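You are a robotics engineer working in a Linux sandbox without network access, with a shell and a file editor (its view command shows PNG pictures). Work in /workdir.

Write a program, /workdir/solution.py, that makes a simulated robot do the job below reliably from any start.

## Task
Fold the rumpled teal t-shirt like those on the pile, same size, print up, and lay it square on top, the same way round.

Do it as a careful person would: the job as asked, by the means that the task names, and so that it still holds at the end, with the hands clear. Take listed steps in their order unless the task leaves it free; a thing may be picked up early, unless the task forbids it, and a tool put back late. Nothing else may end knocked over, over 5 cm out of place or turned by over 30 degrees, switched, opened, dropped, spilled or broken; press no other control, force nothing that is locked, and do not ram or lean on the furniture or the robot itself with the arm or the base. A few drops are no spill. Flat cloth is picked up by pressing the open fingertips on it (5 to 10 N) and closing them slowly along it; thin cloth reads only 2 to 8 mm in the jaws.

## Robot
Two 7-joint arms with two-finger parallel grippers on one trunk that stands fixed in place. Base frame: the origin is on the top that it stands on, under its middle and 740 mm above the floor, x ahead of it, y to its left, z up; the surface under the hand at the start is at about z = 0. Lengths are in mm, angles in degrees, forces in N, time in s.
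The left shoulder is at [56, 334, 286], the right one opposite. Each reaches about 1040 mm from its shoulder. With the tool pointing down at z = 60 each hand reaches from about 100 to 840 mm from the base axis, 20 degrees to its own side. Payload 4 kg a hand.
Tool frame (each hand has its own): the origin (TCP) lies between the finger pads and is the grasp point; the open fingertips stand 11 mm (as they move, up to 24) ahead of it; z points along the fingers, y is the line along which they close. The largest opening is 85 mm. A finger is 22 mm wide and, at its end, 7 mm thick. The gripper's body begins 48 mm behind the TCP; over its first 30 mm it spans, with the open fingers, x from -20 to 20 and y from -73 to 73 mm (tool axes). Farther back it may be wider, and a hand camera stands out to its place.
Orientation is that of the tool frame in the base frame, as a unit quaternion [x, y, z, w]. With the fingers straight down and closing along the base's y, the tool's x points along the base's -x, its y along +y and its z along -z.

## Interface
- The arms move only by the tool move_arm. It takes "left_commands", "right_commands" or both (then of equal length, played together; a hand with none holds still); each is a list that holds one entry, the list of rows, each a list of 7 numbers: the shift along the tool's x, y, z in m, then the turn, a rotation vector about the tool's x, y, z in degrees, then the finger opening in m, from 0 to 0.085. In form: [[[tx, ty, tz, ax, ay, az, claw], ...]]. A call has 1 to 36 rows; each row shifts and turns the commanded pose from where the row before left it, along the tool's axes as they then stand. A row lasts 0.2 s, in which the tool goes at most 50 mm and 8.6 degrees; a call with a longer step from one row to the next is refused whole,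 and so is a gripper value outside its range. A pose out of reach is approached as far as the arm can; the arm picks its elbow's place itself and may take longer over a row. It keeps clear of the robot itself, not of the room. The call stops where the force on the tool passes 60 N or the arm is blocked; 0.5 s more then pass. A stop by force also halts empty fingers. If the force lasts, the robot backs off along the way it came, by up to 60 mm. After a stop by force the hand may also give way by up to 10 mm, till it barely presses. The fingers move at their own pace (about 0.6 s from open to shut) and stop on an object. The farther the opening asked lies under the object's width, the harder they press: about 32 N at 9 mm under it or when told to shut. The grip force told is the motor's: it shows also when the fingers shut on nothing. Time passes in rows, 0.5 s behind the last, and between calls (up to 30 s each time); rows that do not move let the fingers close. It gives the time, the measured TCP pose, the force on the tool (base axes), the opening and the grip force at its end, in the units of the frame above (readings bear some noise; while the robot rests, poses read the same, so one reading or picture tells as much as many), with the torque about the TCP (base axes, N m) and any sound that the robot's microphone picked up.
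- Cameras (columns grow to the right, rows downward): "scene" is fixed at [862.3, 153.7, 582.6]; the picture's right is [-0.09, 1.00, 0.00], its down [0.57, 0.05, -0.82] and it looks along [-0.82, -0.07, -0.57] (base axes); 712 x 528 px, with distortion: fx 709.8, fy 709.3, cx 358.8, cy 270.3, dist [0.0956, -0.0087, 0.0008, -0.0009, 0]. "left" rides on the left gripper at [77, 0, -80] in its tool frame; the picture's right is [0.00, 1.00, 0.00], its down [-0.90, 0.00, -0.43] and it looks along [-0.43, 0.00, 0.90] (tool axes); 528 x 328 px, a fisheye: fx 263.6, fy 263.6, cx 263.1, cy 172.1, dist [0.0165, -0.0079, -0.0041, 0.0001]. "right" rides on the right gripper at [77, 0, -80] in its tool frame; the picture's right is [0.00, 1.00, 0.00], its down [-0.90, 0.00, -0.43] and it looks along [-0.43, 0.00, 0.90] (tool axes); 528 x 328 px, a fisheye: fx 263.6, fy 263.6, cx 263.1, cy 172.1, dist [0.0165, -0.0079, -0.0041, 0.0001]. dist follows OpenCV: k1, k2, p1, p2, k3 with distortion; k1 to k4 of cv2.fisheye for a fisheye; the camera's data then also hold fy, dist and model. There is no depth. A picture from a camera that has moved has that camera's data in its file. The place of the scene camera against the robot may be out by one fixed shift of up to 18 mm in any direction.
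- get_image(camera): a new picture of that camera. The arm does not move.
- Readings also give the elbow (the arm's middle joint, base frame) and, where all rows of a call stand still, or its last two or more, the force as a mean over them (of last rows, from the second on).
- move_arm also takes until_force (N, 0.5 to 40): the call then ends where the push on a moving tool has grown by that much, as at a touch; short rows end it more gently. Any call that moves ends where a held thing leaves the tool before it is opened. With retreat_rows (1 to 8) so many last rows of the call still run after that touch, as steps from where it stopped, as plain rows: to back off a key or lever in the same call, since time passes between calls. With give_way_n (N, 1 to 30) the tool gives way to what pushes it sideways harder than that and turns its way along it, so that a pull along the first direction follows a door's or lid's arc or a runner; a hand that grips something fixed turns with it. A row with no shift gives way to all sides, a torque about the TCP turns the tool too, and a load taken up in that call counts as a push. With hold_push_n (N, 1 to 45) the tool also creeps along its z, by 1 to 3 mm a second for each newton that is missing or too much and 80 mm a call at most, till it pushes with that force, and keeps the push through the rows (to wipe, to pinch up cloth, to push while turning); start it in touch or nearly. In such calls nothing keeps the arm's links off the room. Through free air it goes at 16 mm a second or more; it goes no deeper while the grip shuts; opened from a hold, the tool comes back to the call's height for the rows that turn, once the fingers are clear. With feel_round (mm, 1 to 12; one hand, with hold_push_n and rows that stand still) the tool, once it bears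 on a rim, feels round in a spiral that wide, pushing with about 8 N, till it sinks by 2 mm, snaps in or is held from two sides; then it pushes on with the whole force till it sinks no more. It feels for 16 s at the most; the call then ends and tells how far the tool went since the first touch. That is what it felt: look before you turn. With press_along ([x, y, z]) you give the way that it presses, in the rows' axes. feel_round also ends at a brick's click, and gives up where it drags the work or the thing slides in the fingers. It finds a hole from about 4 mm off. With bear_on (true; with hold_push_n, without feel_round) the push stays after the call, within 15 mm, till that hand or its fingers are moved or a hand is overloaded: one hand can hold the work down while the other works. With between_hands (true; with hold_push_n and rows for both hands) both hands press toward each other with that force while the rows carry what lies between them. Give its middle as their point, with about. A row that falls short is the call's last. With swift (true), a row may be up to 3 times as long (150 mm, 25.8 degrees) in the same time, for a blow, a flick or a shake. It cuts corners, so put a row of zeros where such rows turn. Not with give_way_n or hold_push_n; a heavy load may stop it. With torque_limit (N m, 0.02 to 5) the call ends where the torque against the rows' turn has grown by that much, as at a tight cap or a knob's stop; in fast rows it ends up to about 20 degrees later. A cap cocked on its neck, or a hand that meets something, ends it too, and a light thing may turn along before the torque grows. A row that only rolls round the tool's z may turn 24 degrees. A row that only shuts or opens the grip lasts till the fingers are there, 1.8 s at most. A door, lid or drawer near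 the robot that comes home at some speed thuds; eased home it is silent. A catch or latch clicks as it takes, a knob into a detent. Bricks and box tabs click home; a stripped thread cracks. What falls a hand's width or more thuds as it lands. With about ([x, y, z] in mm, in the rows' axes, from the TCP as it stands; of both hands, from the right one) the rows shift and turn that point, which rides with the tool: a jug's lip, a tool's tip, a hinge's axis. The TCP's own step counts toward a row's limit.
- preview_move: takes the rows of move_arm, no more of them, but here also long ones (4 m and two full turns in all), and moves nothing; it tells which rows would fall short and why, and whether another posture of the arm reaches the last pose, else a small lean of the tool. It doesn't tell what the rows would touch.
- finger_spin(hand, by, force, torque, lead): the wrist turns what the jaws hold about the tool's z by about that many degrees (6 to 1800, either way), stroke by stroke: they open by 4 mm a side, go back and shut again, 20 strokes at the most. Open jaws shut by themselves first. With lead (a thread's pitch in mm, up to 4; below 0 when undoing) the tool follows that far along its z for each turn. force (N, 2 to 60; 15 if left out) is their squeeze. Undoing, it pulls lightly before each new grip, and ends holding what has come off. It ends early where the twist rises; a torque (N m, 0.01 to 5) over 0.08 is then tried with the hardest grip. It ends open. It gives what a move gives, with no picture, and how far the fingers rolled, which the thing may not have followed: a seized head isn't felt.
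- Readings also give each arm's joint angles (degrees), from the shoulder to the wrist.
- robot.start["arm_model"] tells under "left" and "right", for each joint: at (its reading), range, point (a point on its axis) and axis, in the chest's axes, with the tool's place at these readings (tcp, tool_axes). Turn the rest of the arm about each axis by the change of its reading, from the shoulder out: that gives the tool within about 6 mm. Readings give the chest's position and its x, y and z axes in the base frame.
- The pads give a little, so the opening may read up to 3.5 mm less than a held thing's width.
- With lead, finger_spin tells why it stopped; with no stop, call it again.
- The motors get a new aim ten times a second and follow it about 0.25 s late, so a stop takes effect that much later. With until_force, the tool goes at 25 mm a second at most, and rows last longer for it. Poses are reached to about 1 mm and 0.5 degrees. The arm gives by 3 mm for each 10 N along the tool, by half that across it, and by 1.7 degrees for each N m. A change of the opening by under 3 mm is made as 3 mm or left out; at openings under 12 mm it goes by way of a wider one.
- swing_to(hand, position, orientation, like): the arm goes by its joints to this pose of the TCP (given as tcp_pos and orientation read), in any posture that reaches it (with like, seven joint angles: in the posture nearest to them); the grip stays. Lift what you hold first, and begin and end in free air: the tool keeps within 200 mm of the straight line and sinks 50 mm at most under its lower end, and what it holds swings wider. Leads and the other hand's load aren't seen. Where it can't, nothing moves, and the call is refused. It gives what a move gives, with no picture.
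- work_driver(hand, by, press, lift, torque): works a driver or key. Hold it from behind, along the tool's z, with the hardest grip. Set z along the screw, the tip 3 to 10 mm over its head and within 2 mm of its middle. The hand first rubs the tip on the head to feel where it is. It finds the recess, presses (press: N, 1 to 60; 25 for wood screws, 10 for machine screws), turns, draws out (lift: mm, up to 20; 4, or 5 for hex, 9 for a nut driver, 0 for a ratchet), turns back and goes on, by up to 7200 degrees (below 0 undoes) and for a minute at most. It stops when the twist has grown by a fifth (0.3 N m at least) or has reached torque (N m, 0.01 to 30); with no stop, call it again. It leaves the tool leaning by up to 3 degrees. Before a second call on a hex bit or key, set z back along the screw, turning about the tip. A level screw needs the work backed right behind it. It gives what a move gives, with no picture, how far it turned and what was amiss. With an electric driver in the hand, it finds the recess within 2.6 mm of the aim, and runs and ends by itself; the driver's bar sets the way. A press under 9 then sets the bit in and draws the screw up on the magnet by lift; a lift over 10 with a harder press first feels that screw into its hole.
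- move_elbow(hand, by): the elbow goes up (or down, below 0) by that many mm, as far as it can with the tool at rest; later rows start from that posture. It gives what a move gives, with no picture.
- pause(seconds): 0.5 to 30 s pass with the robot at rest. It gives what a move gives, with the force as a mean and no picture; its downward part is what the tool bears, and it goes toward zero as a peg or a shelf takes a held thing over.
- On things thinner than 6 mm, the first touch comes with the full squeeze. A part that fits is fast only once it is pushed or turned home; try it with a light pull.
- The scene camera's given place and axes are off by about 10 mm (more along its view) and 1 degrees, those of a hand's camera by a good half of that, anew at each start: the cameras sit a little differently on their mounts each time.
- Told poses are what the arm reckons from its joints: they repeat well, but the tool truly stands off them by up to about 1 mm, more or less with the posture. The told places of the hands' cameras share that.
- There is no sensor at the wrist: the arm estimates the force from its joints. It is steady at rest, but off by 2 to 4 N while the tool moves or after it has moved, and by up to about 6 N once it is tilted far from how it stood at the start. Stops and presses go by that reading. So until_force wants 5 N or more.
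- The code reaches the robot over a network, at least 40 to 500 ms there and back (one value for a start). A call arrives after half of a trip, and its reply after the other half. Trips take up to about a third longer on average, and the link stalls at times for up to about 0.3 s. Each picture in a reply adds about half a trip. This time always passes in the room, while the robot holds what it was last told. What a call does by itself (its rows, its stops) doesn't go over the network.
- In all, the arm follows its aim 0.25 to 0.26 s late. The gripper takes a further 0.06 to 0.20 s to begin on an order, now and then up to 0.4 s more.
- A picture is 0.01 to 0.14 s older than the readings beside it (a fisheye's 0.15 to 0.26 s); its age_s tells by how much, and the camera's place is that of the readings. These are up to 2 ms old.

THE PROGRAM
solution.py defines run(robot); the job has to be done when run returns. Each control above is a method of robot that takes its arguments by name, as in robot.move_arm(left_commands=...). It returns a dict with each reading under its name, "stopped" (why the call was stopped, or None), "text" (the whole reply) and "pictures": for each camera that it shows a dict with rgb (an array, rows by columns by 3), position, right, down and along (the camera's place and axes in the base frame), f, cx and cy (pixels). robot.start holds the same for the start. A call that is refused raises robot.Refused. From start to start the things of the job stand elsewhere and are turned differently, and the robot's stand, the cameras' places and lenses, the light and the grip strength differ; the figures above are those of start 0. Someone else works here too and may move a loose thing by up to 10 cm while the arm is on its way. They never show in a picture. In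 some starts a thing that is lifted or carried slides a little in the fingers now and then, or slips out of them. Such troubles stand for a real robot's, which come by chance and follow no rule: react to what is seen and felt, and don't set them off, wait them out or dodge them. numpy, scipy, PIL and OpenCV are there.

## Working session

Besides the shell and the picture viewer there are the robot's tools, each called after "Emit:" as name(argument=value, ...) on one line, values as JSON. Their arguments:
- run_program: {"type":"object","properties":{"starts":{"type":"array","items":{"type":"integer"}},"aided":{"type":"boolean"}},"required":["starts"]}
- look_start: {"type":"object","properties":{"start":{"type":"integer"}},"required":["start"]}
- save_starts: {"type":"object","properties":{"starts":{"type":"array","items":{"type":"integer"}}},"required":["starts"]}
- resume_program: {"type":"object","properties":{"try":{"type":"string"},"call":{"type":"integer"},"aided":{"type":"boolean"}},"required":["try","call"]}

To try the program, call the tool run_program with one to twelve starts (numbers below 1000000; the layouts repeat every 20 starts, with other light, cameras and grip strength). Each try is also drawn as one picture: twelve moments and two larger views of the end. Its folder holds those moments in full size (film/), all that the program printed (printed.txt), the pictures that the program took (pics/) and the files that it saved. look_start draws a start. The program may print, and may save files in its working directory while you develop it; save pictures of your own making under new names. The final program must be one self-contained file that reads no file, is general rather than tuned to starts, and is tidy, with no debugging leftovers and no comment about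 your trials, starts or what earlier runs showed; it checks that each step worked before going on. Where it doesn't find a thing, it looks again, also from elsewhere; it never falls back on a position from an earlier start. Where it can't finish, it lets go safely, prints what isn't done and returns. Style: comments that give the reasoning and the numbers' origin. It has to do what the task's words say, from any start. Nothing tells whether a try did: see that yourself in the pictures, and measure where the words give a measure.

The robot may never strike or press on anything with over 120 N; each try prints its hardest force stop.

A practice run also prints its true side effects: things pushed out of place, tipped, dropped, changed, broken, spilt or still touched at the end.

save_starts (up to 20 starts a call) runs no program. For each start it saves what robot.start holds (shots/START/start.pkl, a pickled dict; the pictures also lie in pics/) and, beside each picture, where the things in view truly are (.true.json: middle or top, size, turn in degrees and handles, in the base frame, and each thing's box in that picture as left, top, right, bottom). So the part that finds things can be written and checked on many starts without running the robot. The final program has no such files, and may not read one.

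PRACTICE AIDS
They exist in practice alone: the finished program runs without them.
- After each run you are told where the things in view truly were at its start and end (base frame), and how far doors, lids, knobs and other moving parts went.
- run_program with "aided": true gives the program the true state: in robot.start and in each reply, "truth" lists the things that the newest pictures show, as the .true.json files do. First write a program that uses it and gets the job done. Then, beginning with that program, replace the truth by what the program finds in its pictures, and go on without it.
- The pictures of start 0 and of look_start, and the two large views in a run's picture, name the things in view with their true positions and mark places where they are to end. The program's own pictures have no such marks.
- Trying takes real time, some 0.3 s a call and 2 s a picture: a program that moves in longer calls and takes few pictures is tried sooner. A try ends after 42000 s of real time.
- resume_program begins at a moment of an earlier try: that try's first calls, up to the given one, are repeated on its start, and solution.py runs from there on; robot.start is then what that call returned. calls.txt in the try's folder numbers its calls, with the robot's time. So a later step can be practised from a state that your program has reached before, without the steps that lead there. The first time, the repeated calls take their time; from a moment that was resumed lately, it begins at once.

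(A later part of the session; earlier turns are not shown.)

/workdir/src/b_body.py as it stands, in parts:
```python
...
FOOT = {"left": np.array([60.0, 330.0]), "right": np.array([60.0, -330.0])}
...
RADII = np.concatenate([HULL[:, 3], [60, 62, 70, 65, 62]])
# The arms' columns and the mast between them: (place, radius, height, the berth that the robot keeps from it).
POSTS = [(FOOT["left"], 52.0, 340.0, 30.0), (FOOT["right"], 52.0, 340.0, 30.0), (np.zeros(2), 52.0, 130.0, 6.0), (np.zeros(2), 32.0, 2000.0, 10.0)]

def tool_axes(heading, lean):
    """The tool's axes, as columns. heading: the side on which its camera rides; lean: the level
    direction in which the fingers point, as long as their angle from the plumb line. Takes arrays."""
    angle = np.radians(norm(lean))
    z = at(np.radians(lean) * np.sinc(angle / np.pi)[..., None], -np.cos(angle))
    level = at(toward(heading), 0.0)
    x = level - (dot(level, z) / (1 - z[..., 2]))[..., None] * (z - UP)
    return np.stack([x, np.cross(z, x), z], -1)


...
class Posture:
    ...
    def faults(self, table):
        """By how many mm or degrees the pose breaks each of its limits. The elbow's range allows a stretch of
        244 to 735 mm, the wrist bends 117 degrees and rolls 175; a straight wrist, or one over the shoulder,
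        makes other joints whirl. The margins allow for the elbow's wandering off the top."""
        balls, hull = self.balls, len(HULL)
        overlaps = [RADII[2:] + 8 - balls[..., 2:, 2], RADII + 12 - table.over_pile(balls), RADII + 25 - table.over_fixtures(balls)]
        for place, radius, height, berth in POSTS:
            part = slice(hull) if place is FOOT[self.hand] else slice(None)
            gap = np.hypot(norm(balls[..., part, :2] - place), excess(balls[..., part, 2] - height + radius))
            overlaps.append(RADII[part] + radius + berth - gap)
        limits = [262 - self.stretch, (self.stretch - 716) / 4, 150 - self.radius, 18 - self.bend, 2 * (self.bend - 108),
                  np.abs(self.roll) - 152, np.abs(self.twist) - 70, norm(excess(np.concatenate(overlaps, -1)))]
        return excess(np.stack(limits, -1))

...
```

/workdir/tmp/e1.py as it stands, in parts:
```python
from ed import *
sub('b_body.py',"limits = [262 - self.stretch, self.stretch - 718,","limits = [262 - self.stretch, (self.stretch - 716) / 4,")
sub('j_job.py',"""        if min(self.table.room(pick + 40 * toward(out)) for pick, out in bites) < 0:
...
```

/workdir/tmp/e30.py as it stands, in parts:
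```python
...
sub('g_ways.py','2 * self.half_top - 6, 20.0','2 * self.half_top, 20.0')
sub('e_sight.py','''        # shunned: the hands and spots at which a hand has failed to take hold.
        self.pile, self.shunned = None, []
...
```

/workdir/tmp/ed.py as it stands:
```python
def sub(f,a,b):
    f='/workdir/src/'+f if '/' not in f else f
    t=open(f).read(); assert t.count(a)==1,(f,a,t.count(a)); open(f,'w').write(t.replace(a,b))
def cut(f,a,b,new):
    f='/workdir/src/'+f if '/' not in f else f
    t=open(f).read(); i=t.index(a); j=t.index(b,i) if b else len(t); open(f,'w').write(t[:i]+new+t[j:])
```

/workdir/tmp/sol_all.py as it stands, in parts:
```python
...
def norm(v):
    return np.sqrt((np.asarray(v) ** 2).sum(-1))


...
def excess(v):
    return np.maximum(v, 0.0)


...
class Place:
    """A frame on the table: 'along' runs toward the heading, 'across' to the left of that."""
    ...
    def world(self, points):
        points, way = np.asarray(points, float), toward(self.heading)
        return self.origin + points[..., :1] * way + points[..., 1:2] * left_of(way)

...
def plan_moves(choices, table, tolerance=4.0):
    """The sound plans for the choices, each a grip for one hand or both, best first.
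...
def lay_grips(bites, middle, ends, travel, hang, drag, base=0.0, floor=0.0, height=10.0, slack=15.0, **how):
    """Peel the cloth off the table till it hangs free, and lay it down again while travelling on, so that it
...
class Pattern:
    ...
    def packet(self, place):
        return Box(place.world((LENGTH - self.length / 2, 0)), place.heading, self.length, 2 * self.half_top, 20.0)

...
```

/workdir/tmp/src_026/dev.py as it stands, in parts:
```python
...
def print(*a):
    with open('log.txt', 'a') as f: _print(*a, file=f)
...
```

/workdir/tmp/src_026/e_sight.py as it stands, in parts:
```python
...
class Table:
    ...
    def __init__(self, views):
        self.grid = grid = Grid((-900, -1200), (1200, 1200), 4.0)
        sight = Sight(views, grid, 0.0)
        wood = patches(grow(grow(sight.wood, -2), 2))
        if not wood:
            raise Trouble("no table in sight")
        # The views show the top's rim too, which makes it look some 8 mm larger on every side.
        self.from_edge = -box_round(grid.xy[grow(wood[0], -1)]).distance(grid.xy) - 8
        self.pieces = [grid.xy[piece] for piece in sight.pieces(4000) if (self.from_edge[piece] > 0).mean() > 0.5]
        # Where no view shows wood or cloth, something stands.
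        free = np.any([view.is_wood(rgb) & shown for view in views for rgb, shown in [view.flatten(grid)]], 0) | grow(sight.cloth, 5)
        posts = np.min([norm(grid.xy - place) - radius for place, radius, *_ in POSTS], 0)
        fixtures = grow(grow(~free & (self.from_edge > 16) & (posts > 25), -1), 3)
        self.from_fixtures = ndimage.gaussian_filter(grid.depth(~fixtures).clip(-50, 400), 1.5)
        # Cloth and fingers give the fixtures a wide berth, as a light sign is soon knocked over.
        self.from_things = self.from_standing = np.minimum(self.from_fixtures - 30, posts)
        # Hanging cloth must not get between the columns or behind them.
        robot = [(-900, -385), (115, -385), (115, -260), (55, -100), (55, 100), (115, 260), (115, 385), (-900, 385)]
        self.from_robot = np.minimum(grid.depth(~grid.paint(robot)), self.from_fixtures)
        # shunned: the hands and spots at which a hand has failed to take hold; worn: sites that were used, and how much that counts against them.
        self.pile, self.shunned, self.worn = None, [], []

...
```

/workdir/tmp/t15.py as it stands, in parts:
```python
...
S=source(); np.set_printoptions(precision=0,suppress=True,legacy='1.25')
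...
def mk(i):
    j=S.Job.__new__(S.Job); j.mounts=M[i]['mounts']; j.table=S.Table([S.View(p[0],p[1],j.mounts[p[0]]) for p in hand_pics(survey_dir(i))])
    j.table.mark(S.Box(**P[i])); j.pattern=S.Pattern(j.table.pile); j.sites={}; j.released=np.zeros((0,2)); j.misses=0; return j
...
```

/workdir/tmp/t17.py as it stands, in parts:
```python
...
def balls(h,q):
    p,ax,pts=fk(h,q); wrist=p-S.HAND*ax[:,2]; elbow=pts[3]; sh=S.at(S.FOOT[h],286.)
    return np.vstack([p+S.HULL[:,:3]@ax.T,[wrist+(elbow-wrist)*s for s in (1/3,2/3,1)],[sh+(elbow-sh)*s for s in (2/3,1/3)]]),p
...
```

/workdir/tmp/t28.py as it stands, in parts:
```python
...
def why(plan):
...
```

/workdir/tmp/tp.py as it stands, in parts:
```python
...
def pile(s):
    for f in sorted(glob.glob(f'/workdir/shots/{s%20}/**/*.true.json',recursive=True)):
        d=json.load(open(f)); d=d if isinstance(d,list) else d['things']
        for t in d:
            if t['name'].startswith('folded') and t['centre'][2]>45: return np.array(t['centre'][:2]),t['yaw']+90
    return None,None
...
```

```bash
cd /workdir && cat src/c_views.py src/dev.py dev/hook.py; cat tmp/t32.py tmp/t15.py
```

```text
# ---------------------------------------------------------------- pictures

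class Grid:
    """A map of the table top: columns run along x, rows along y."""

    def __init__(self, low, high, step):
        self.low, self.step = np.array(low, float), step
        xs, ys = (np.arange(a, b, step) for a, b in zip(low, high))
        self.xy = np.stack(np.meshgrid(xs, ys), -1)
        self.shape = self.xy.shape[:2]

    @classmethod
    def round(cls, middle, reach, step):
        return cls(middle - reach, middle + reach, step)

    def place(self, cells):
        return self.low + np.asarray(cells, float) * self.step

    def cell(self, xy):
        return (np.asarray(xy, float) - self.low) / self.step

    def read(self, image, xy):
        c = self.cell(xy)
        return ndimage.map_coordinates(image, [c[..., 1].ravel(), c[..., 0].ravel()], order=1,
                                       mode="nearest").reshape(c.shape[:-1])

    def paint(self, polygon):
        mask = np.zeros(self.shape, np.uint8)
        cv2.fillPoly(mask, [np.round(self.cell(polygon) * 16).astype(np.int32)], 1, shift=4)
        return mask > 0

    def depth(self, mask):
        """Distance to the mask's border in mm, below zero outside it."""
        inner, outer = (cv2.distanceTransform(m.astype(np.uint8), cv2.DIST_L2, cv2.DIST_MASK_PRECISE)
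                        for m in (mask, ~mask))
        return np.where(mask, inner - 0.5, 0.5 - outer) * self.step


class View:
    """A picture from a hand's fisheye. mount: that camera's true shift (mm) and turn
    (degrees) against its told place, in its own axes."""

    def __init__(self, hand, picture, mount):
        self.hand, self.picture, self.mount = hand, picture, mount
        # Exposure differs from picture to picture, so the table's hue is taken from each.
        rgb = picture["rgb"].astype(np.float32)
        hues = greenness(rgb)[(greenness(rgb) < -0.08) & (rgb[..., 0] > 80) & (rgb[..., 2] < 0.55 * rgb[..., 0])]
        self.wood_hue = np.median(hues) if len(hues) else -0.2

    def is_wood(self, rgb):
        return (greenness(rgb) < 0.6 * self.wood_hue) & (rgb[..., 0] > 60) & (rgb[..., 2] < 0.55 * rgb[..., 0])

    def frame(self, mount=None):
        mount = self.mount if mount is None else mount
        axes = np.column_stack([self.picture[k] for k in ("right", "down", "along")])
        return self.picture["position"] + axes @ mount[:3], axes @ Rotation.from_rotvec(mount[3:], degrees=True).as_matrix()

    def pixels(self, points):
        origin, axes = self.frame()
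        pic, local = self.picture, (points - origin) @ axes
        radius = np.hypot(local[..., 0], local[..., 1]) + 1e-9
        angle = np.arctan2(radius, local[..., 2])
        scale = angle * np.polyval([*pic["dist"][::-1], 1], angle ** 2) / radius
        u, v = pic["cx"] + pic["f"] * scale * local[..., 0], pic["cy"] + pic["fy"] * scale * local[..., 1]
        height, width = pic["rgb"].shape[:2]
        # Past 1.05 rad the lens's rim darkens the picture.
        return u, v, (angle < 1.05) & (u > 1) & (u < width - 2) & (v > 1) & (v < height - 2)

    def flatten(self, grid, z=0.0):
        """The picture as it lies on the level z, and which cells it shows."""
        u, v, shown = self.pixels(np.dstack([grid.xy, np.full(grid.shape, z)]))
        rgb = cv2.remap(self.picture["rgb"].astype(np.float32), u.astype(np.float32), v.astype(np.float32), cv2.INTER_LINEAR)
        return rgb, shown

    def rays(self, points):
        """Directions to base-frame points, in the camera's axes."""
        origin, axes = self.frame()
        return (points - origin) @ axes

    def land(self, rays, z=0.0, mount=None):
        origin, axes = self.frame(mount)
        way = rays @ axes.T
        return origin[:2] + way[..., :2] * ((z - origin[2]) / way[..., 2:])


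def greenness(rgb):
    """About +0.2 on the teal cloth, -0.25 on the wood and 0 on all that is grey, in any light."""
    return (rgb[..., 1] - rgb[..., 0]) / (rgb.sum(-1) + 30)


def is_cloth(rgb):
    return (greenness(rgb) > 0.05) & (rgb[..., 2] > 1.05 * rgb[..., 0]) & (rgb[..., 1] > 25)


def disc(radius):
    return cv2.getStructuringElement(cv2.MORPH_ELLIPSE, (2 * radius + 1, 2 * radius + 1))


def grow(mask, cells):
    """The mask grown by so many cells, or shrunk if that is below zero."""
    change = cv2.dilate if cells > 0 else cv2.erode
    return change(mask.astype(np.uint8), disc(abs(int(cells)))) > 0


def patches(mask):
    """The mask's connected parts, largest first."""
    count, labels, stats, _ = cv2.connectedComponentsWithStats(mask.astype(np.uint8), connectivity=4)
    return [labels == k for k in sorted(range(1, count), key=lambda k: -stats[k, cv2.CC_STAT_AREA])[:12]]


def grain_matches(views, grid):
    """Pairs of spots of wood grain that two views share: (view, view, place, place, weight)."""
    half, slack = 14, 10
    grains, clear = [], []
    for view in views:
        rgb, shown = view.flatten(grid)
        light = np.log(rgb[..., 1] + 10)
        grains.append(cv2.GaussianBlur(light, (0, 0), 1.0) - cv2.GaussianBlur(light, (0, 0), 5))
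        near = np.linalg.norm(grid.xy - view.frame()[0][:2], axis=-1) < view.frame()[0][2]
        whole = grow(grow(view.is_wood(rgb), 1), -1) & shown & near
        clear.append(cv2.erode(whole.astype(np.uint8), np.ones((2 * half + 13,) * 2), borderValue=0) > 0)
    edge = half + slack
    for a, b in itertools.combinations(range(len(views)), 2):
        spots = np.argwhere((clear[a] & clear[b])[edge:-edge:20, edge:-edge:20]) * 20 + edge
        for r, c in spots[::1 + len(spots) // 60]:
            score = cv2.matchTemplate(grains[b][r - edge:r + edge + 1, c - edge:c + edge + 1],
                                      grains[a][r - half:r + half + 1, c - half:c + half + 1], cv2.TM_CCOEFF_NORMED)
            _, best, _, (i, j) = cv2.minMaxLoc(score)
            if best < 0.7 or not (0 < i < 2 * slack and 0 < j < 2 * slack):
                continue
            # Along the grain the peak is flat, so its curvature weighs each direction.
            s = score[j - 1:j + 2, i - 1:i + 2].astype(float)
            cross = (s[2, 2] + s[0, 0] - s[0, 2] - s[2, 0]) / 4
            curve = -np.array([[s[1, 0] - 2 * s[1, 1] + s[1, 2], cross], [cross, s[0, 1] - 2 * s[1, 1] + s[2, 1]]])
            if np.linalg.eigvalsh(curve)[0] > 0.004:
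                shift = np.linalg.solve(curve, [(s[1, 2] - s[1, 0]) / 2, (s[2, 1] - s[0, 1]) / 2]) + (i - slack, j - slack)
                yield a, b, grid.place((c, r)), grid.place(np.add((c, r), shift)), np.linalg.cholesky(curve / 0.1).T


def calibrate(views, mounts, grid):
    """Find how the hand cameras truly sit, so that all views agree on the wood's grain."""
    found = list(grain_matches(views, grid))
    if len(found) < 30:
        return None
    first, second, here, there, weight = (np.array(part) for part in zip(*found))
    sights = [(k, which, pick, views[k].rays(np.column_stack([spots[pick], np.zeros(pick.sum())])))
              for which, (index, spots) in enumerate(((first, here), (second, there)))
              for k in range(len(views)) for pick in [index == k] if pick.any()]
    # The mounts are said to be off by some 6 mm and 0.6 degrees.
    spread = np.tile([4, 4, 4, 0.4, 0.4, 0.4], 2)

    def misfit(x):
        landed = np.zeros((2, len(found), 2))
        for k, which, pick, rays in sights:
            landed[which, pick] = views[k].land(rays, mount=x.reshape(2, 6)[HANDS.index(views[k].hand)])
        return np.concatenate([np.einsum("nij,nj->ni", weight, landed[0] - landed[1]).ravel(), x / spread])

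    best = optimize.least_squares(misfit, np.concatenate([mounts[h] for h in HANDS]), loss="soft_l1", x_scale=spread)
    for h, mount in zip(HANDS, best.x.reshape(2, 6)):
        mounts[h][:] = mount
    return float(np.median(np.abs(best.fun)))


import time as _time, json as _json, re as _re
_T0 = _time.time()
_print = print
def print(*a):
    with open('log.txt', 'a') as f: _print(*a, file=f)
class Spy:
    """Development wrapper that logs every call."""
    def __init__(s, robot):
        s._r = robot; s.start = robot.start; s.Refused = robot.Refused; s.n = 0; s.truth = None; s.pile = None
        s._truth(robot.start)
    def _truth(s, st):
        for t in st.get('truth') or []:
            if t['name'] == 'toddler t-shirt': s.truth = t
            if t['name'].startswith('folded') and t['centre'][2] > 45: s.pile = t
    def __getattr__(s, name):
        f = getattr(s._r, name)
        def call(**kw):
            try:
                st = f(**kw)
            except s.Refused as e:
                print('   REFUSED', name, e); raise
            s.n += 1; s._truth(st)
            extra = [l for l in st['text'].split('\n') if not l.startswith(('left_', 'right_', 'time_s', 'chest', 'pictures', 'stops so far')) and 'joints allow a turn' not in l]
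            if 'left_tcp_pos' in st and name != 'preview_move':
                out = f"  #{s.n} {name} t={st['time_s']} real={_time.time()-_T0:.0f}"
                for h in ('left', 'right'):
                    if h + '_commands' in kw or kw.get('hand') == h:
                        out += f" | {h[0]} {np.round(st[h+'_tcp_pos']).astype(int).tolist()} F{np.round(st[h+'_force']).astype(int).tolist()} w{st[h+'_gripper_width']}/{st[h+'_gripper_force']:.0f} q{np.round(st[h+'_joint angles']).astype(int).tolist()}".replace(', ', ',')
                print(out, *extra)
            elif name == 'get_image':
                t = s.truth
                print(f"  #{s.n} image {kw['camera']}", '' if not t else _json.dumps({k: t[k] for k in ('own_corners', 'neck', 'lies_open', 'top_z')}).replace('.0,', ',').replace('.0]', ']').replace(' ', ''))
            else:
                print(f"  #{s.n} {name}", *extra)
            return st
        return call
import pickle as _pickle, traceback as _tb
np.set_printoptions(precision=1,suppress=True,legacy='1.25')
_run=run; _find=Job.find; _handle=Worker.handle; _survey=Job.survey; _stack=Job.stack; _N=[0]
def _north(im): return np.ascontiguousarray(np.swapaxes(im,0,1)[::-1,::-1])
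def _ortho(views,g,z):
    ims=[]
    for v in views:
        rgb,sh=v.flatten(g,z); rgb[~sh]=np.nan; ims.append(rgb)
    import warnings
    with warnings.catch_warnings():
        warnings.simplefilter('ignore'); im=np.nan_to_num(np.nanmedian(ims,0))
    return im[...,::-1].astype(np.uint8).copy()
CAP=6000
class _Cap(BaseException): pass
def find(self,*a,**k):
    if _time.time()-_T0>CAP: raise _Cap()
    c=_find(self,*a,**k); _N[0]+=1; g=Grid.round(c.middle,330,1.5)
    im=_ortho(c.sight.views,g,4)
    cv2.imwrite(f'o{_N[0]:02d}.png',_north(im))
    _pickle.dump(dict(low=c.grid.low,mask=np.packbits(c.mask),ink=np.packbits(c.sight.ink&c.mask),shape=c.mask.shape,middle=c.middle,truth=self.robot.truth,call=self.robot.n),open(f'o{_N[0]:02d}.pkl','wb'))
    print('LOOK',_N[0],'call',self.robot.n,'middle',c.middle)
    return c
def handle(self,plan,*a,**k):
    import sys
    print('HANDLE',sys._getframe(1).f_code.co_name,'call',self.robot.n,round(plan.cost,1),round(plan.fault,1),{h:(g.way[0,:2].round().tolist(),g.way[-1].round().tolist()) for h,g in plan.grips.items()})
    return _handle(self,plan,*a,**k)
def survey(self):
    _survey(self); print('SURVEY',self.table.pile,self.where,self.mounts)
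    _pickle.dump(dict(mounts=self.mounts,pile=vars(self.table.pile)),open('survey.pkl','wb'))
_check=Job.check; _C=[0]
def check(self):
    try: return _check(self)
    finally:
        _C[0]+=1; topview(self,self.final,str(_C[0])); _pickle.dump([(v.hand,v.picture) for v in self.final],open(f'final{_C[0]}.pkl','wb'))
        t=self.robot.truth; L=self.table.pile.local
        if t: print('TRUTH neck',L(t['neck']).round(),t['neck'][2],'corners',L(t['own_corners']).round().astype(int).tolist(),t['top_z'])
_rub=Worker.rub
def rub(self,plan):
    import sys
    print('HANDLE',{'open_up':'stroke'}.get(sys._getframe(2).f_code.co_name,sys._getframe(2).f_code.co_name),'call',self.robot.n,round(plan.cost,1),round(plan.fault,1),{h:(g.way[0,:2].round().tolist(),g.way[-1].round().tolist()) for h,g in plan.grips.items()})
    return _rub(self,plan)
def oblique(self,tag='',n=1):
    # side views of the finished pile, for the record only
    c=self.table.pile.origin; ims=[]; used=[]
    for rel in (0,180,90,-90,30,-30,60,-60,150,-150,120,-120):
      for h in HANDS:
       for dist,z in ((270,230.),(230,250.)):
        b=wrap(self.table.pile.heading+180+rel); lean=toward(b)*68; ax=tool_axes(b,lean); p=at(c-toward(b)*dist,z)-ax@np.array([77.,0,-80])
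        pose=Pose(p,b,lean,85.)
        if len(used)<n and all(abs(wrap(rel-u))>50 for u in used) and pose.posture(h).faults(self.table).max()<3 and pose.posture(h).clash(PARKED[OTHER[h]].posture(OTHER[h]))<1 and pose.moved(UP*170).posture(h).faults(self.table).max()<3 and self.arms.swing({**PARKED,h:pose.moved(UP*170)}):
            v=self.photos({h:pose})[0]; self.arms.play({h:[pose.moved(UP*170)]}); u,w,_=v.pixels(at(c,60.)); M=np.array([[1,0,140-u],[0,1,80-w]],float)*2.2
            im=cv2.warpAffine(v.picture['rgb'][...,::-1].copy(),M,(616,356),flags=cv2.INTER_CUBIC); cv2.putText(im,f'{rel}',(3,16),0,0.55,(0,255,255),2); ims.append(im); used.append(rel)
    if ims: cv2.imwrite(f'side{tag}.png',np.hstack(ims))
def topview(self,views,tag=''):
    pl=self.table.pile; g=Grid((-160,-140),(160,140),0.9); g0=Grid((-160,-140),(160,140),0.9); g.xy=pl.world(g0.xy); ims=[]
    for v in views[:2]:
        im=v.flatten(g,pl.top+18)[0][...,::-1].astype(np.uint8).copy()
        cv2.polylines(im,[g0.cell([(114.5,94.5),(-114.5,94.5),(-114.5,-94.5),(114.5,-94.5)]).astype(np.int32)],True,(0,0,255),1); ims.append(_north(im))
    cv2.imwrite(f'top{tag}.png',np.hstack(ims))
Worker.rub=rub; Job.find=find; Worker.handle=handle; Job.survey=survey; Job.check=check
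def run(robot):
    try: _run(Spy(robot))
    except _Cap: print('CAPPED')
    except Exception: print(_tb.format_exc()); raise
import sys; sys.path.insert(0,'/workdir/tmp')
from t28 import *
import itertools
j=mk(18); T=j.table; P=j.pattern; pile=T.pile
def test(a):
    drag,spread,off,back,R,lift,loose,site=a; S.GAP_R,S.GAP_LIFT=R,lift
    P.SPREAD=np.array([spread,-spread]); place=S.Place(np.array(site[:2],float),site[2]); packet=P.packet(place); inset=38.
    local=np.column_stack([np.full(2,inset-packet.length/2),P.SPREAD]); ends=pile.world(local*(1,-1)-(8-back,off))
    ch=S.lay_grips([(p,packet.heading+180) for p in packet.world(local)],packet.world((-packet.length/4,0)),ends,pile.heading+180,hang=packet.length-inset,drag=drag,floor=pile.top,height=20.,slack=8.,skew=20.,gap=58.,loose=loose,wipe=0.,cant=12.,wring=40.)[0]
    pl=[S.Plan(ch,dict(left=a_,right=b_),T) for a_ in (-3,-1) for b_ in (-3,-1,1)]
    return f'{a}'+''.join(f'\n  cost {p.cost:.0f} fault {p.fault:.0f} {list(p.turns.values())}'+why(p)+' | '+' '.join(f'{h[0]}{k}:{w[k].lean}{w[k].heading:.0f}' for h,w in p.ways.items() for k in (6,8,-1)) for p in sorted(pl,key=lambda p:p.cost)[:2])
s=(150,-120,30)
A=[(20,55,10,10,175,60,.4,s),(20,55,10,10,175,120,.4,s),(20,55,10,10,175,0,.4,s),(20,55,10,10,150,120,.4,s),(20,67,0,0,175,120,.4,s),(20,55,0,10,175,120,.4,s),(40,55,10,10,175,120,.4,s),(20,55,10,10,175,200,.4,s),(20,55,10,10,175,120,.4,(200,-200,50)),(20,55,10,10,175,120,.4,(200,-100,0))]
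print(pile); print('\n'.join(Pool(2).map(test,A,1)))
# tables for all layouts, with sites
import sys; sys.path.insert(0,'/workdir/tmp')
from load import *; import time
from multiprocessing import Pool
S=source(); np.set_printoptions(precision=0,suppress=True,legacy='1.25')
M=pickle.load(open('/workdir/tmp/mounts.pkl','rb')); P=pickle.load(open('/workdir/tmp/piles.pkl','rb'))
def mk(i):
    j=S.Job.__new__(S.Job); j.mounts=M[i]['mounts']; j.table=S.Table([S.View(p[0],p[1],j.mounts[p[0]]) for p in hand_pics(survey_dir(i))])
    j.table.mark(S.Box(**P[i])); j.pattern=S.Pattern(j.table.pile); j.sites={}; j.released=np.zeros((0,2)); j.misses=0; return j
def one(i):
    j=mk(i); T=j.table; g=T.grid; im=np.dstack([(T.room(g.xy)>0)*120]*3).astype(np.uint8); im[T.from_fixtures<0]=(255,0,0); out=f'{i}'; t=time.time()
    for side,col in ((1,(0,255,0)),(-1,(0,128,255))):
        ss=j.rated(S.fold_sites(T,j.pattern,[],lambda p:0.,45.,side),[]); out+=f' | {len(ss)}'
        for c,site in ss[:1]:
            cv2.polylines(im,[g.cell(site.world(S.OUTLINE)).astype(np.int32)],True,col,1); out+=f' {c:.0f} {site.origin} {site.heading:.0f} {j.sites[(*site.origin,site.heading)]:.0f}'
    c,p=next(S.spreads(T,np.array([0,1.]),np.zeros(2))); cv2.polylines(im,[g.cell(p.world([(0,220),(0,-220),(-290,0)])).astype(np.int32)],True,(255,255,0),1); out+=f' | spread {c:.0f}'
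    c,p=next(S.lanes(T,np.array([350,0.]))); cv2.polylines(im,[g.cell(p.world([(-30,15),(0,0),(-480,0)])).astype(np.int32)],False,(255,0,255),1); out+=f' lane {c:.0f} t {time.time()-t:.0f}'
    im=north(im[110:490,160:450]); cv2.putText(im,str(i),(5,35),0,1.0,(0,255,255),2); return im,out
if __name__=='__main__':
    R=Pool(2).map(one,[int(a) for a in sys.argv[1:]] or range(20),1); print('\n'.join(r[1] for r in R)); ims=[r[0] for r in R]
    while len(ims)%5: ims.append(ims[0]*0)
    cv2.imwrite('/workdir/tmp/a.png',np.vstack([np.hstack(ims[r:r+5]) for r in range(0,len(ims),5)]))
```

```bash
cd /workdir && cat tmp/t28.py tmp/t33.py tmp/ed.py tmp/sm.sh tmp/t31.py; cat dev/x5.py; ls; ls runs 2>/dev/null | tail -5
```

```text
# replay recorded looks: which lays can be planned
import sys; sys.path.insert(0,'/workdir/tmp')
from t15 import *
import types
def cloth(run,k):
    d=pickle.load(open(f'/workdir/runs/{run}/o{k:02d}.pkl','rb')); n=d['shape'][0]*d['shape'][1]
    g=S.Grid(d['low'],d['low']+2*np.array(d['shape'][::-1])-1,2.0); u=lambda a:np.unpackbits(a)[:n].reshape(d['shape'])>0
    return S.Cloth(types.SimpleNamespace(grid=g,ink=u(d['ink']),views=[]),u(d['mask']))
NAMES='near far rad straight bend roll twist hit'.split()
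def why(plan):
    o=''
    for h,ps in plan.poses.items():
        f=np.array([p.posture(h).faults(plan.table) for p in ps]); k=np.unravel_index(f.argmax(),f.shape)
        if f.max()>3: o+=f' {h[0]}:{NAMES[k[1]]}@{k[0]}={f.max():.0f}'
    if len(plan.poses)==2:
        c=[a.posture('left').clash(b.posture('right')) for a,b in zip(plan.poses['left'],plan.poses['right'])]
        if max(c)>3: o+=f' clash@{np.argmax(c)}={max(c):.0f}'
    return o
def one(a):
    lay,run,k=a
    j=mk(lay); c=cloth(run,k); fit=c.fit(S.OUTLINE)[0]; up=len(c.ink)*4>500; out=f'{k} fit {fit.score:.0f} up {up}'
    for s in (1,-1):
        m=fit.side_misfits(s)
        if fit.score<330 or m.max()>52: continue
        bites=[(p,fit.place.heading+90*s) for p in fit.side_picks(s)]
        out+=f'\n  side {s} picks {bites[0][0]} {bites[1][0]} out {S.wrap(bites[0][1]):.0f} room {[round(float(j.table.room(p+40*S.toward(o)))) for p,o in bites]}'
        for to in (1,-1):
            ends=j.pattern.side_picks(to)
            for cst,site in j.rated(S.fold_sites(j.table,j.pattern,[],lambda p:0.,45.,to),[])[:2]:
                ch=S.lay_grips(bites,c.middle,site.world(ends),site.heading+90*to,hang=S.SLEEVE_TIP[1]+abs(ends[:,1].mean())+10,drag=60.,gap=32.,wipe=12.)
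                pl=sorted(S.plan_moves(ch,j.table,1e9),key=lambda p:p.fault)
                out+=f'\n    to{to} {site.origin} h{site.heading:.0f} '+(f'fault {pl[0].fault:.0f}'+why(pl[0]) if pl else 'none')
    return out
if __name__=='__main__':
    print('\n'.join(Pool(2).map(one,[(int(sys.argv[1]),sys.argv[2],int(k)) for k in sys.argv[3:]],1)))
import sys,re; sys.path.insert(0,'/workdir/tmp')
from load import *
S=source(); np.set_printoptions(precision=0,suppress=True,legacy='1.25',linewidth=200)
A=np.array([14.,226.]); way=S.toward(61.)
for l in open('/workdir/runs/027_start38/log.txt'):
    m=re.match(r'S (\S+) \((\S+), (\S+)\) (\S+) (\S+) (.*)',l)
    if m and int(m[4])<-125:
        H=float(m[1]); L=np.array([float(m[2]),float(m[3])]); ax=S.tool_axes(H,L); p=S.Pose(S.tcp_for(S.at(A+(int(m[4])+5)*way,275),ax),H,L,0.).posture('right')
        print('S',H,L,m[4],(0.97*np.hypot(p.balls[:,0]+8+0.25*(p.balls[:,2]-100),p.balls[:,1]/0.97)-S.RADII)[:14])
    m=re.match(r'A (\S+) 0.0 \((\S+), (\S+)\) (\d+) (\S+) (.*)',l)
    if m:
        H=float(m[1]); L=np.array([float(m[2]),float(m[3])]); ax=S.tool_axes(H,L); p=S.Pose(S.tcp_for(S.at(A+(int(m[4])-2)*way,80),ax),H,L,0.).posture('right')
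        print('A',H,L,m[4],(S.norm(p.balls[:,:2]-S.FOOT['left'])-S.RADII-52)[:14],m[6])
def sub(f,a,b):
    f='/workdir/src/'+f if '/' not in f else f
    t=open(f).read(); assert t.count(a)==1,(f,a,t.count(a)); open(f,'w').write(t.replace(a,b))
def cut(f,a,b,new):
    f='/workdir/src/'+f if '/' not in f else f
    t=open(f).read(); i=t.index(a); j=t.index(b,i) if b else len(t); open(f,'w').write(t[:i]+new+t[j:])
# one line per look: bash tmp/sm.sh RUN START...
r=$1; shift
W=230 bash /workdir/tmp/lg.sh $r "$@" | grep -v '^PILE' | sed -E 's/^fit ([0-9]+) .*stray ([0-9]+) missing ([0-9]+) (.*) (True|False) area ([0-9]*)[0-9]{3} len ([0-9]+)[.0-9]* ridges ?(.*)/fit \1 s\2 m\3 \4 \5 A\6 L\7 R\8/; s/^fit (-?[0-9]{1,3}) s[0-9]+ m[0-9]{5} .* (True|False) (A[0-9]+ L[0-9]+) R[0-9]*$/f\1/; s/ \[\[.*\]\] False A[0-9]+ L[0-9]+//; s/ \[\[.*\]\] True A[0-9]+ L[0-9]+/ UP/; s/^HANDLE ([a-z_]*) call ([0-9]*) .*/>\1@\2/; s/^fold (\[.*\]) ([0-9]+) .*stray/fold\1 \2 s/; s/packet Box.*length=([0-9]+)[.0-9]*, width=([0-9]+).*skew (.*) hem.*/packet \1x\2 skew \3/; s/, /,/g; s/ +/ /g; s/ missing / m/; s/ REFUSED swing_to.*/refused/; s/^TRUTH.*corners/T/' | tr '\n' ' ' | sed 's/ ==/\n==/g; s/\(refused \)\+/ref /g'; echo
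import sys; sys.path.insert(0,'/workdir/tmp')
from t15 import *
i=int(sys.argv[1]); j=mk(i); T=j.table; g=S.Grid((-100,-300),(900,900),1.5)
vs=[S.View(p[0],p[1],j.mounts[p[0]]) for p in hand_pics(survey_dir(i))]; st=[]
for v in vs:
    rgb,sh=v.flatten(g,0.); rgb[~sh]=np.nan; st.append(rgb)
im=np.nan_to_num(np.nanmedian(st,0))[...,::-1].astype(np.uint8).copy()
r=T.room(g.xy)>0; im[r&~S.grow(r,-1)]=(255,255,255)
cv2.polylines(im,[g.cell(T.pile.corners()).astype(np.int32)],True,(0,0,255),1)
for h in S.HANDS:
    for R in (250,730,880): cv2.circle(im,tuple(g.cell(S.FOOT[h]).astype(int).tolist()),int(R/1.5),(255,255,0),1)
ims=[]
for a in sys.argv[2:]:
    x,y,h=map(float,a.split(',')); k=im.copy(); cv2.polylines(k,[g.cell(S.Place(np.array([x,y]),h).world(S.OUTLINE)).astype(np.int32)],True,(0,255,0),2); ims.append(north(k))
cv2.imwrite('/workdir/tmp/a.png',np.hstack(ims))

import re as _re2
def _short(arms, ways):
    ch=arms.chains(ways,pace=1000.,turn=60.)
    t=arms.robot._r.preview_move(**arms.rows(ch))['text']
    m=_re2.search(r'(left|right) hand would fall short: row (\d+)[^(]*\(row \d+: ([^;]*);',t)
    if not m: return None,'ok'
    return ch[m[1]][int(m[2])],m[3]
def run(robot):
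    robot=Spy(robot); arms=Arms(robot)
    col=FOOT['left']; A=np.array([14.,226.]); way=toward(61.)
    for H0 in (-30.,150.):
        print('swing',arms.swing({'left':PARKED['left'],'right':Pose(np.array([190.,110.,330.]),H0,np.array([-10.,20.]),85.)}))
        arms.play({'right':[arms.aim['right'].moved(0,0.)]*3})
        for gap in (0.,24.):
          for dH in (0,-40,40):
            for lean in [(0,25),(-15,25),(-25,25),(-35,25),(-45,25),(-55,25),(-25,15),(-40,15),(-25,35),(-40,35)]:
                L=np.array(lean,float); ax=tool_axes(H0+dH,L); P=lambda xy,z:Pose(tcp_for(at(xy,z),ax),H0+dH,L,gap)
                w=[P((90,160),220),P(A-60*way,130)]+[P(A+s*way,80) for s in range(-50,41,5)]
                p,t=_short(arms,{'right':w})
                s=None if p is None else round(float((p.p[:2]+FINGERTIP*p.axes()[:2,2]-A)@way))
                print('A',H0+dH,gap,lean,s,None if p is None else round(p.p[2]),t)
        for dH in (0,-40,40):
            for lean in [(0,20),(15,15),(30,15),(20,30),(35,30),(0,40),(15,0),(30,0),(-20,20),(-30,0),(-30,-15)]:
                L=np.array(lean,float); ax=tool_axes(H0+dH,L); P=lambda xy,z:Pose(tcp_for(at(xy,z),ax),H0+dH,L,0.)
                w=[P((60,160),330),P((-30,150),310)]+[P(A-s*way,275) for s in range(120,271,10)]
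                p,t=_short(arms,{'right':w})
                s=None if p is None else round(float((p.p[:2]+FINGERTIP*p.axes()[:2,2]-A)@way))
                print('S',H0+dH,lean,s,None if p is None else round(p.p[2]),t)
dev
old
pics
runs
shots
solution.py
src
start0
tmp
026_start54
026_start55
026_start56
026_start62
027_start38
```

```bash
cd /workdir/tmp && cat > e40.py <<'EOF'
from ed import *
cut('b_body.py',"# The arms' columns and the mast between them:","\n\ndef tool_axes",
'''# The arms' columns and the foot of the mast between them: (place, height, the berth that the robot keeps from it with each ball).
BERTHS = np.array([8, 8, 8, 8, 30, 30, 15] + [30] * 9)
POSTS, POST_RADIUS = [(FOOT["left"], 340.0, BERTHS), (FOOT["right"], 340.0, BERTHS), (np.zeros(2), 130.0, 6.0)], 52.0
''')
cut('b_body.py',"        for place, radius, height, berth in POSTS:","        limits = [",
'''        for place, height, berth in POSTS:
            gap = np.hypot(norm(balls[..., :2] - place), excess(balls[..., 2] - height + POST_RADIUS))
            overlaps.append((RADII + POST_RADIUS + berth - gap)[..., :hull if place is FOOT[self.hand] else None])
        # The mast leans back by 1 in 4, and no arm can get round behind it.
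        ahead = balls[..., 0] + 8 + (balls[..., 2] - 100) / 4
        overlaps.append(RADII + 34 - np.hypot(excess(ahead), balls[..., 1]) + 0.3 * excess(-ahead))
''')
sub('e_sight.py',"np.min([norm(grid.xy - place) - radius for place, radius, *_ in POSTS], 0)","np.min([norm(grid.xy - place) for place, *_ in POSTS], 0) - POST_RADIUS")
EOF
python3 e40.py && export OMP_NUM_THREADS=1 && time python3 t32.py
```

```text
Box(origin=array([-82., 192.]), heading=-119.05460357666016, length=221.0, width=185.0, top=58.0)
(20, 55, 10, 10, 175, 60, 0.4, (150, -120, 30))
  cost 13 fault 4 [-3, -3] r:hit@10=4 | l6:[ 13. -10.]-30 l8:[  8. -20.]-31 l-1:[12.  1.]-32 r6:[-46.  -6.]-70 r8:[-53. -18.]-76 r-1:[-9. 21.]-33
  cost 61 fault 9 [-1, -3] l:roll@1=5 | l6:[-45.  -5.]108 l8:[-50.   1.]97 l-1:[-26.  47.]92 r6:[-63.  -0.]-75 r8:[-79. -13.]-78 r-1:[-48.  22.]-27
(20, 55, 10, 10, 175, 120, 0.4, (150, -120, 30))
  cost 29 fault 12 [-3, -3] r:hit@10=12 | l6:[ 14. -12.]-27 l8:[ 15. -23.]-27 l-1:[13. -2.]-32 r6:[-42.   1.]-58 r8:[-48. -14.]-62 r-1:[-8. 19.]-30
  cost 52 fault 9 [-3, -1] l:roll@14=6 r:hit@10=9 | l6:[ 13. -11.]-27 l8:[  8. -20.]-27 l-1:[ 16. -43.]1 r6:[-45.   1.]110 r8:[-54. -11.]107 r-1:[-19.  26.]159
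(20, 55, 10, 10, 175, 0, 0.4, (150, -120, 30))
  cost 11 fault 3 [-3, -3] | l6:[12. -9.]-33 l8:[  7. -19.]-34 l-1:[12.  1.]-31 r6:[-43. -13.]-67 r8:[-48. -22.]-74 r-1:[-11.  18.]-33
  cost 39 fault 7 [-3, -1] l:roll@11=4 r:hit@10=7 | l6:[-3.  6.]-39 l8:[ -8. -13.]-40 l-1:[ 13. -26.]-20 r6:[-48. -12.]122 r8:[-55. -19.]119 r-1:[-16.  27.]157
(20, 55, 10, 10, 150, 120, 0.4, (150, -120, 30))
  cost 15 fault 4 [-3, -3] r:hit@10=4 | l6:[ 10. -11.]-31 l8:[  7. -20.]-32 l-1:[12.  1.]-31 r6:[-51.   1.]-75 r8:[-59. -12.]-83 r-1:[-13.  22.]-34
  cost 51 fault 9 [-3, -1] l:roll@14=7 r:hit@10=9 | l6:[ 10. -12.]-27 l8:[  4. -19.]-27 l-1:[ 16. -43.]0 r6:[-44.  -1.]110 r8:[-53. -11.]107 r-1:[-19.  26.]160
(20, 67, 0, 0, 175, 120, 0.4, (150, -120, 30))
  cost 14 fault 6 [-3, -3] r:hit@10=6 | l6:[10. -5.]-29 l8:[  6. -12.]-30 l-1:[14.  2.]-30 r6:[-38.   1.]-66 r8:[-43. -11.]-73 r-1:[-1. 17.]-31
  cost 22 fault 3 [-3, -1] | l6:[-12.   7.]-38 l8:[-12.  -7.]-31 l-1:[ 12. -26.]-22 r6:[-40.   1.]95 r8:[-41.  -8.]92 r-1:[-4. 18.]151
(20, 55, 0, 10, 175, 120, 0.4, (150, -120, 30))
  cost 34 fault 6 [-3, -3] r:hit@10=6 | l6:[11. -8.]3 l8:[ -7. -19.]-5 l-1:[16.  4.]-33 r6:[-53.   3.]-74 r8:[-61. -13.]-82 r-1:[-12.  24.]-33
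  cost 71 fault 9 [-1, -3] l:roll@1=5 r:hit@10=5 | l6:[-31.  -1.]94 l8:[-46.   2.]93 l-1:[-27.  49.]91 r6:[-53.   3.]-75 r8:[-73. -14.]-78 r-1:[-52.  20.]-24
(40, 55, 10, 10, 175, 120, 0.4, (150, -120, 30))
  cost 170 fault 27 [-3, -3] l:roll@10=8 r:hit@10=27 | l6:[ 13. -27.]13 l8:[ -5. -37.]-38 l-1:[12. -2.]-38 r6:[-47.   0.]-68 r8:[-59. -19.]-79 r-1:[-16.  27.]-18
  cost 222 fault 29 [-1, -3] l:bend@8=10 r:hit@10=29 clash@9=4 | l6:[-41.  -2.]87 l8:[-53.  -4.]82 l-1:[-28.  49.]93 r6:[-54.   2.]-69 r8:[-79. -18.]-73 r-1:[-53.  23.]-13
(20, 55, 10, 10, 175, 200, 0.4, (150, -120, 30))
  cost 72 fault 16 [-3, -3] l:bend@8=16 r:hit@10=11 | l6:[ 9. -5.]-33 l8:[  6. -16.]-38 l-1:[12.  4.]-32 r6:[-43.  10.]-68 r8:[-58.  -7.]-75 r-1:[-9. 23.]-29
  cost 154 fault 17 [-1, -3] l:bend@8=17 r:hit@10=8 | l6:[-15.   5.]49 l8:[-29.   4.]45 l-1:[-27.  48.]93 r6:[-58.  14.]-81 r8:[-70.  -5.]-82 r-1:[-52.  22.]-27
(20, 55, 10, 10, 175, 120, 0.4, (200, -200, 50))
  cost 135 fault 17 [-1, -3] l:roll@1=8 r:hit@10=4 | l6:[-32.  -3.]91 l8:[-42.   2.]82 l-1:[-27.  48.]93 r6:[-54.   4.]-76 r8:[-69. -11.]-80 r-1:[-51.  22.]-27
  cost 138 fault 23 [-3, -3] l:roll@14=13 r:hit@10=23 | l6:[ 14. -12.]-26 l8:[ 12. -19.]-27 l-1:[  9. -30.]-20 r6:[-34.  -3.]-40 r8:[-37. -13.]-41 r-1:[-8. 15.]-30
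(20, 55, 10, 10, 175, 120, 0.4, (200, -100, 0))
  cost 39 fault 4 [-3, -3] l:roll@9=3 r:hit@10=4 | l6:[17. -9.]-1 l8:[ -2. -18.]-8 l-1:[12.  6.]-37 r6:[-53.   6.]-73 r8:[-60. -11.]-85 r-1:[-12.  21.]-36
  cost 48 fault 4 [-1, -3] l:bend@8=3 r:hit@10=4 | l6:[-26.  -1.]94 l8:[-43.   2.]84 l-1:[-27.  48.]93 r6:[-53.   6.]-81 r8:[-70. -10.]-83 r-1:[-51.  22.]-28
real	0m10.090s
user	0m17.075s
sys	0m0.192s
```

```bash
cd /workdir/tmp && cat > t34.py <<'EOF'
import sys; sys.path.insert(0,'/workdir/tmp')
from t28 import *
import itertools
j=mk(18); T=j.table; P=j.pattern; pile=T.pile
def test(a):
    drag,spread,back,R,lift,loose,wring,site=a; S.GAP_R,S.GAP_LIFT=R,lift
    P.SPREAD=np.array([spread,-spread]); place=S.Place(np.array(site[:2],float),site[2]); packet=P.packet(place); inset=38.
    local=np.column_stack([np.full(2,inset-packet.length/2),P.SPREAD]); ends=pile.world(local*(1,-1)-(8-back,0))
    ch=S.lay_grips([(p,packet.heading+180) for p in packet.world(local)],packet.world((-packet.length/4,0)),ends,pile.heading+180,hang=packet.length-inset,drag=drag,floor=pile.top,height=20.,slack=8.,skew=20.,gap=58.,loose=loose,wipe=0.,cant=12.,wring=wring)
    pl=S.plan_moves(ch,T,1e9)
    return f'{a}'+''.join(f'  cost {p.cost:.0f} fault {p.fault:.0f} {list(p.turns.values())}'+why(p)+' | '+' '.join(f'{h[0]}{k}:{w[k].lean}{w[k].heading:.0f}' for h,w in p.ways.items() for k in (8,-1)) for p in sorted(pl,key=lambda p:p.cost)[:1])
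s=(150,-120,30)
A=[(d,67,0,175,0,l,w,s) for d in (20,30,40,50) for l in (.4,1) for w in (14,40)]+[(30,67,0,R,0,1,14,s) for R in (150,200)]
print(pile); print('\n'.join(Pool(2).map(test,A,1)))
EOF
export OMP_NUM_THREADS=1 && time python3 t34.py; python3 t31.py 18 150,-120,30
```

```text
Box(origin=array([-82., 192.]), heading=-119.05460357666016, length=221.0, width=185.0, top=58.0)
(20, 67, 0, 175, 0, 0.4, 14, (150, -120, 30))
(20, 67, 0, 175, 0, 0.4, 40, (150, -120, 30))
(20, 67, 0, 175, 0, 1, 14, (150, -120, 30))
(20, 67, 0, 175, 0, 1, 40, (150, -120, 30))
(30, 67, 0, 175, 0, 0.4, 14, (150, -120, 30))
(30, 67, 0, 175, 0, 0.4, 40, (150, -120, 30))
(30, 67, 0, 175, 0, 1, 14, (150, -120, 30))
(30, 67, 0, 175, 0, 1, 40, (150, -120, 30))
(40, 67, 0, 175, 0, 0.4, 14, (150, -120, 30))
(40, 67, 0, 175, 0, 0.4, 40, (150, -120, 30))
(40, 67, 0, 175, 0, 1, 14, (150, -120, 30))
(40, 67, 0, 175, 0, 1, 40, (150, -120, 30))
(50, 67, 0, 175, 0, 0.4, 14, (150, -120, 30))
(50, 67, 0, 175, 0, 0.4, 40, (150, -120, 30))
(50, 67, 0, 175, 0, 1, 14, (150, -120, 30))
(50, 67, 0, 175, 0, 1, 40, (150, -120, 30))
(30, 67, 0, 150, 0, 1, 14, (150, -120, 30))
(30, 67, 0, 200, 0, 1, 14, (150, -120, 30))
real	0m1.708s
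user	0m1.307s
sys	0m0.260s
```

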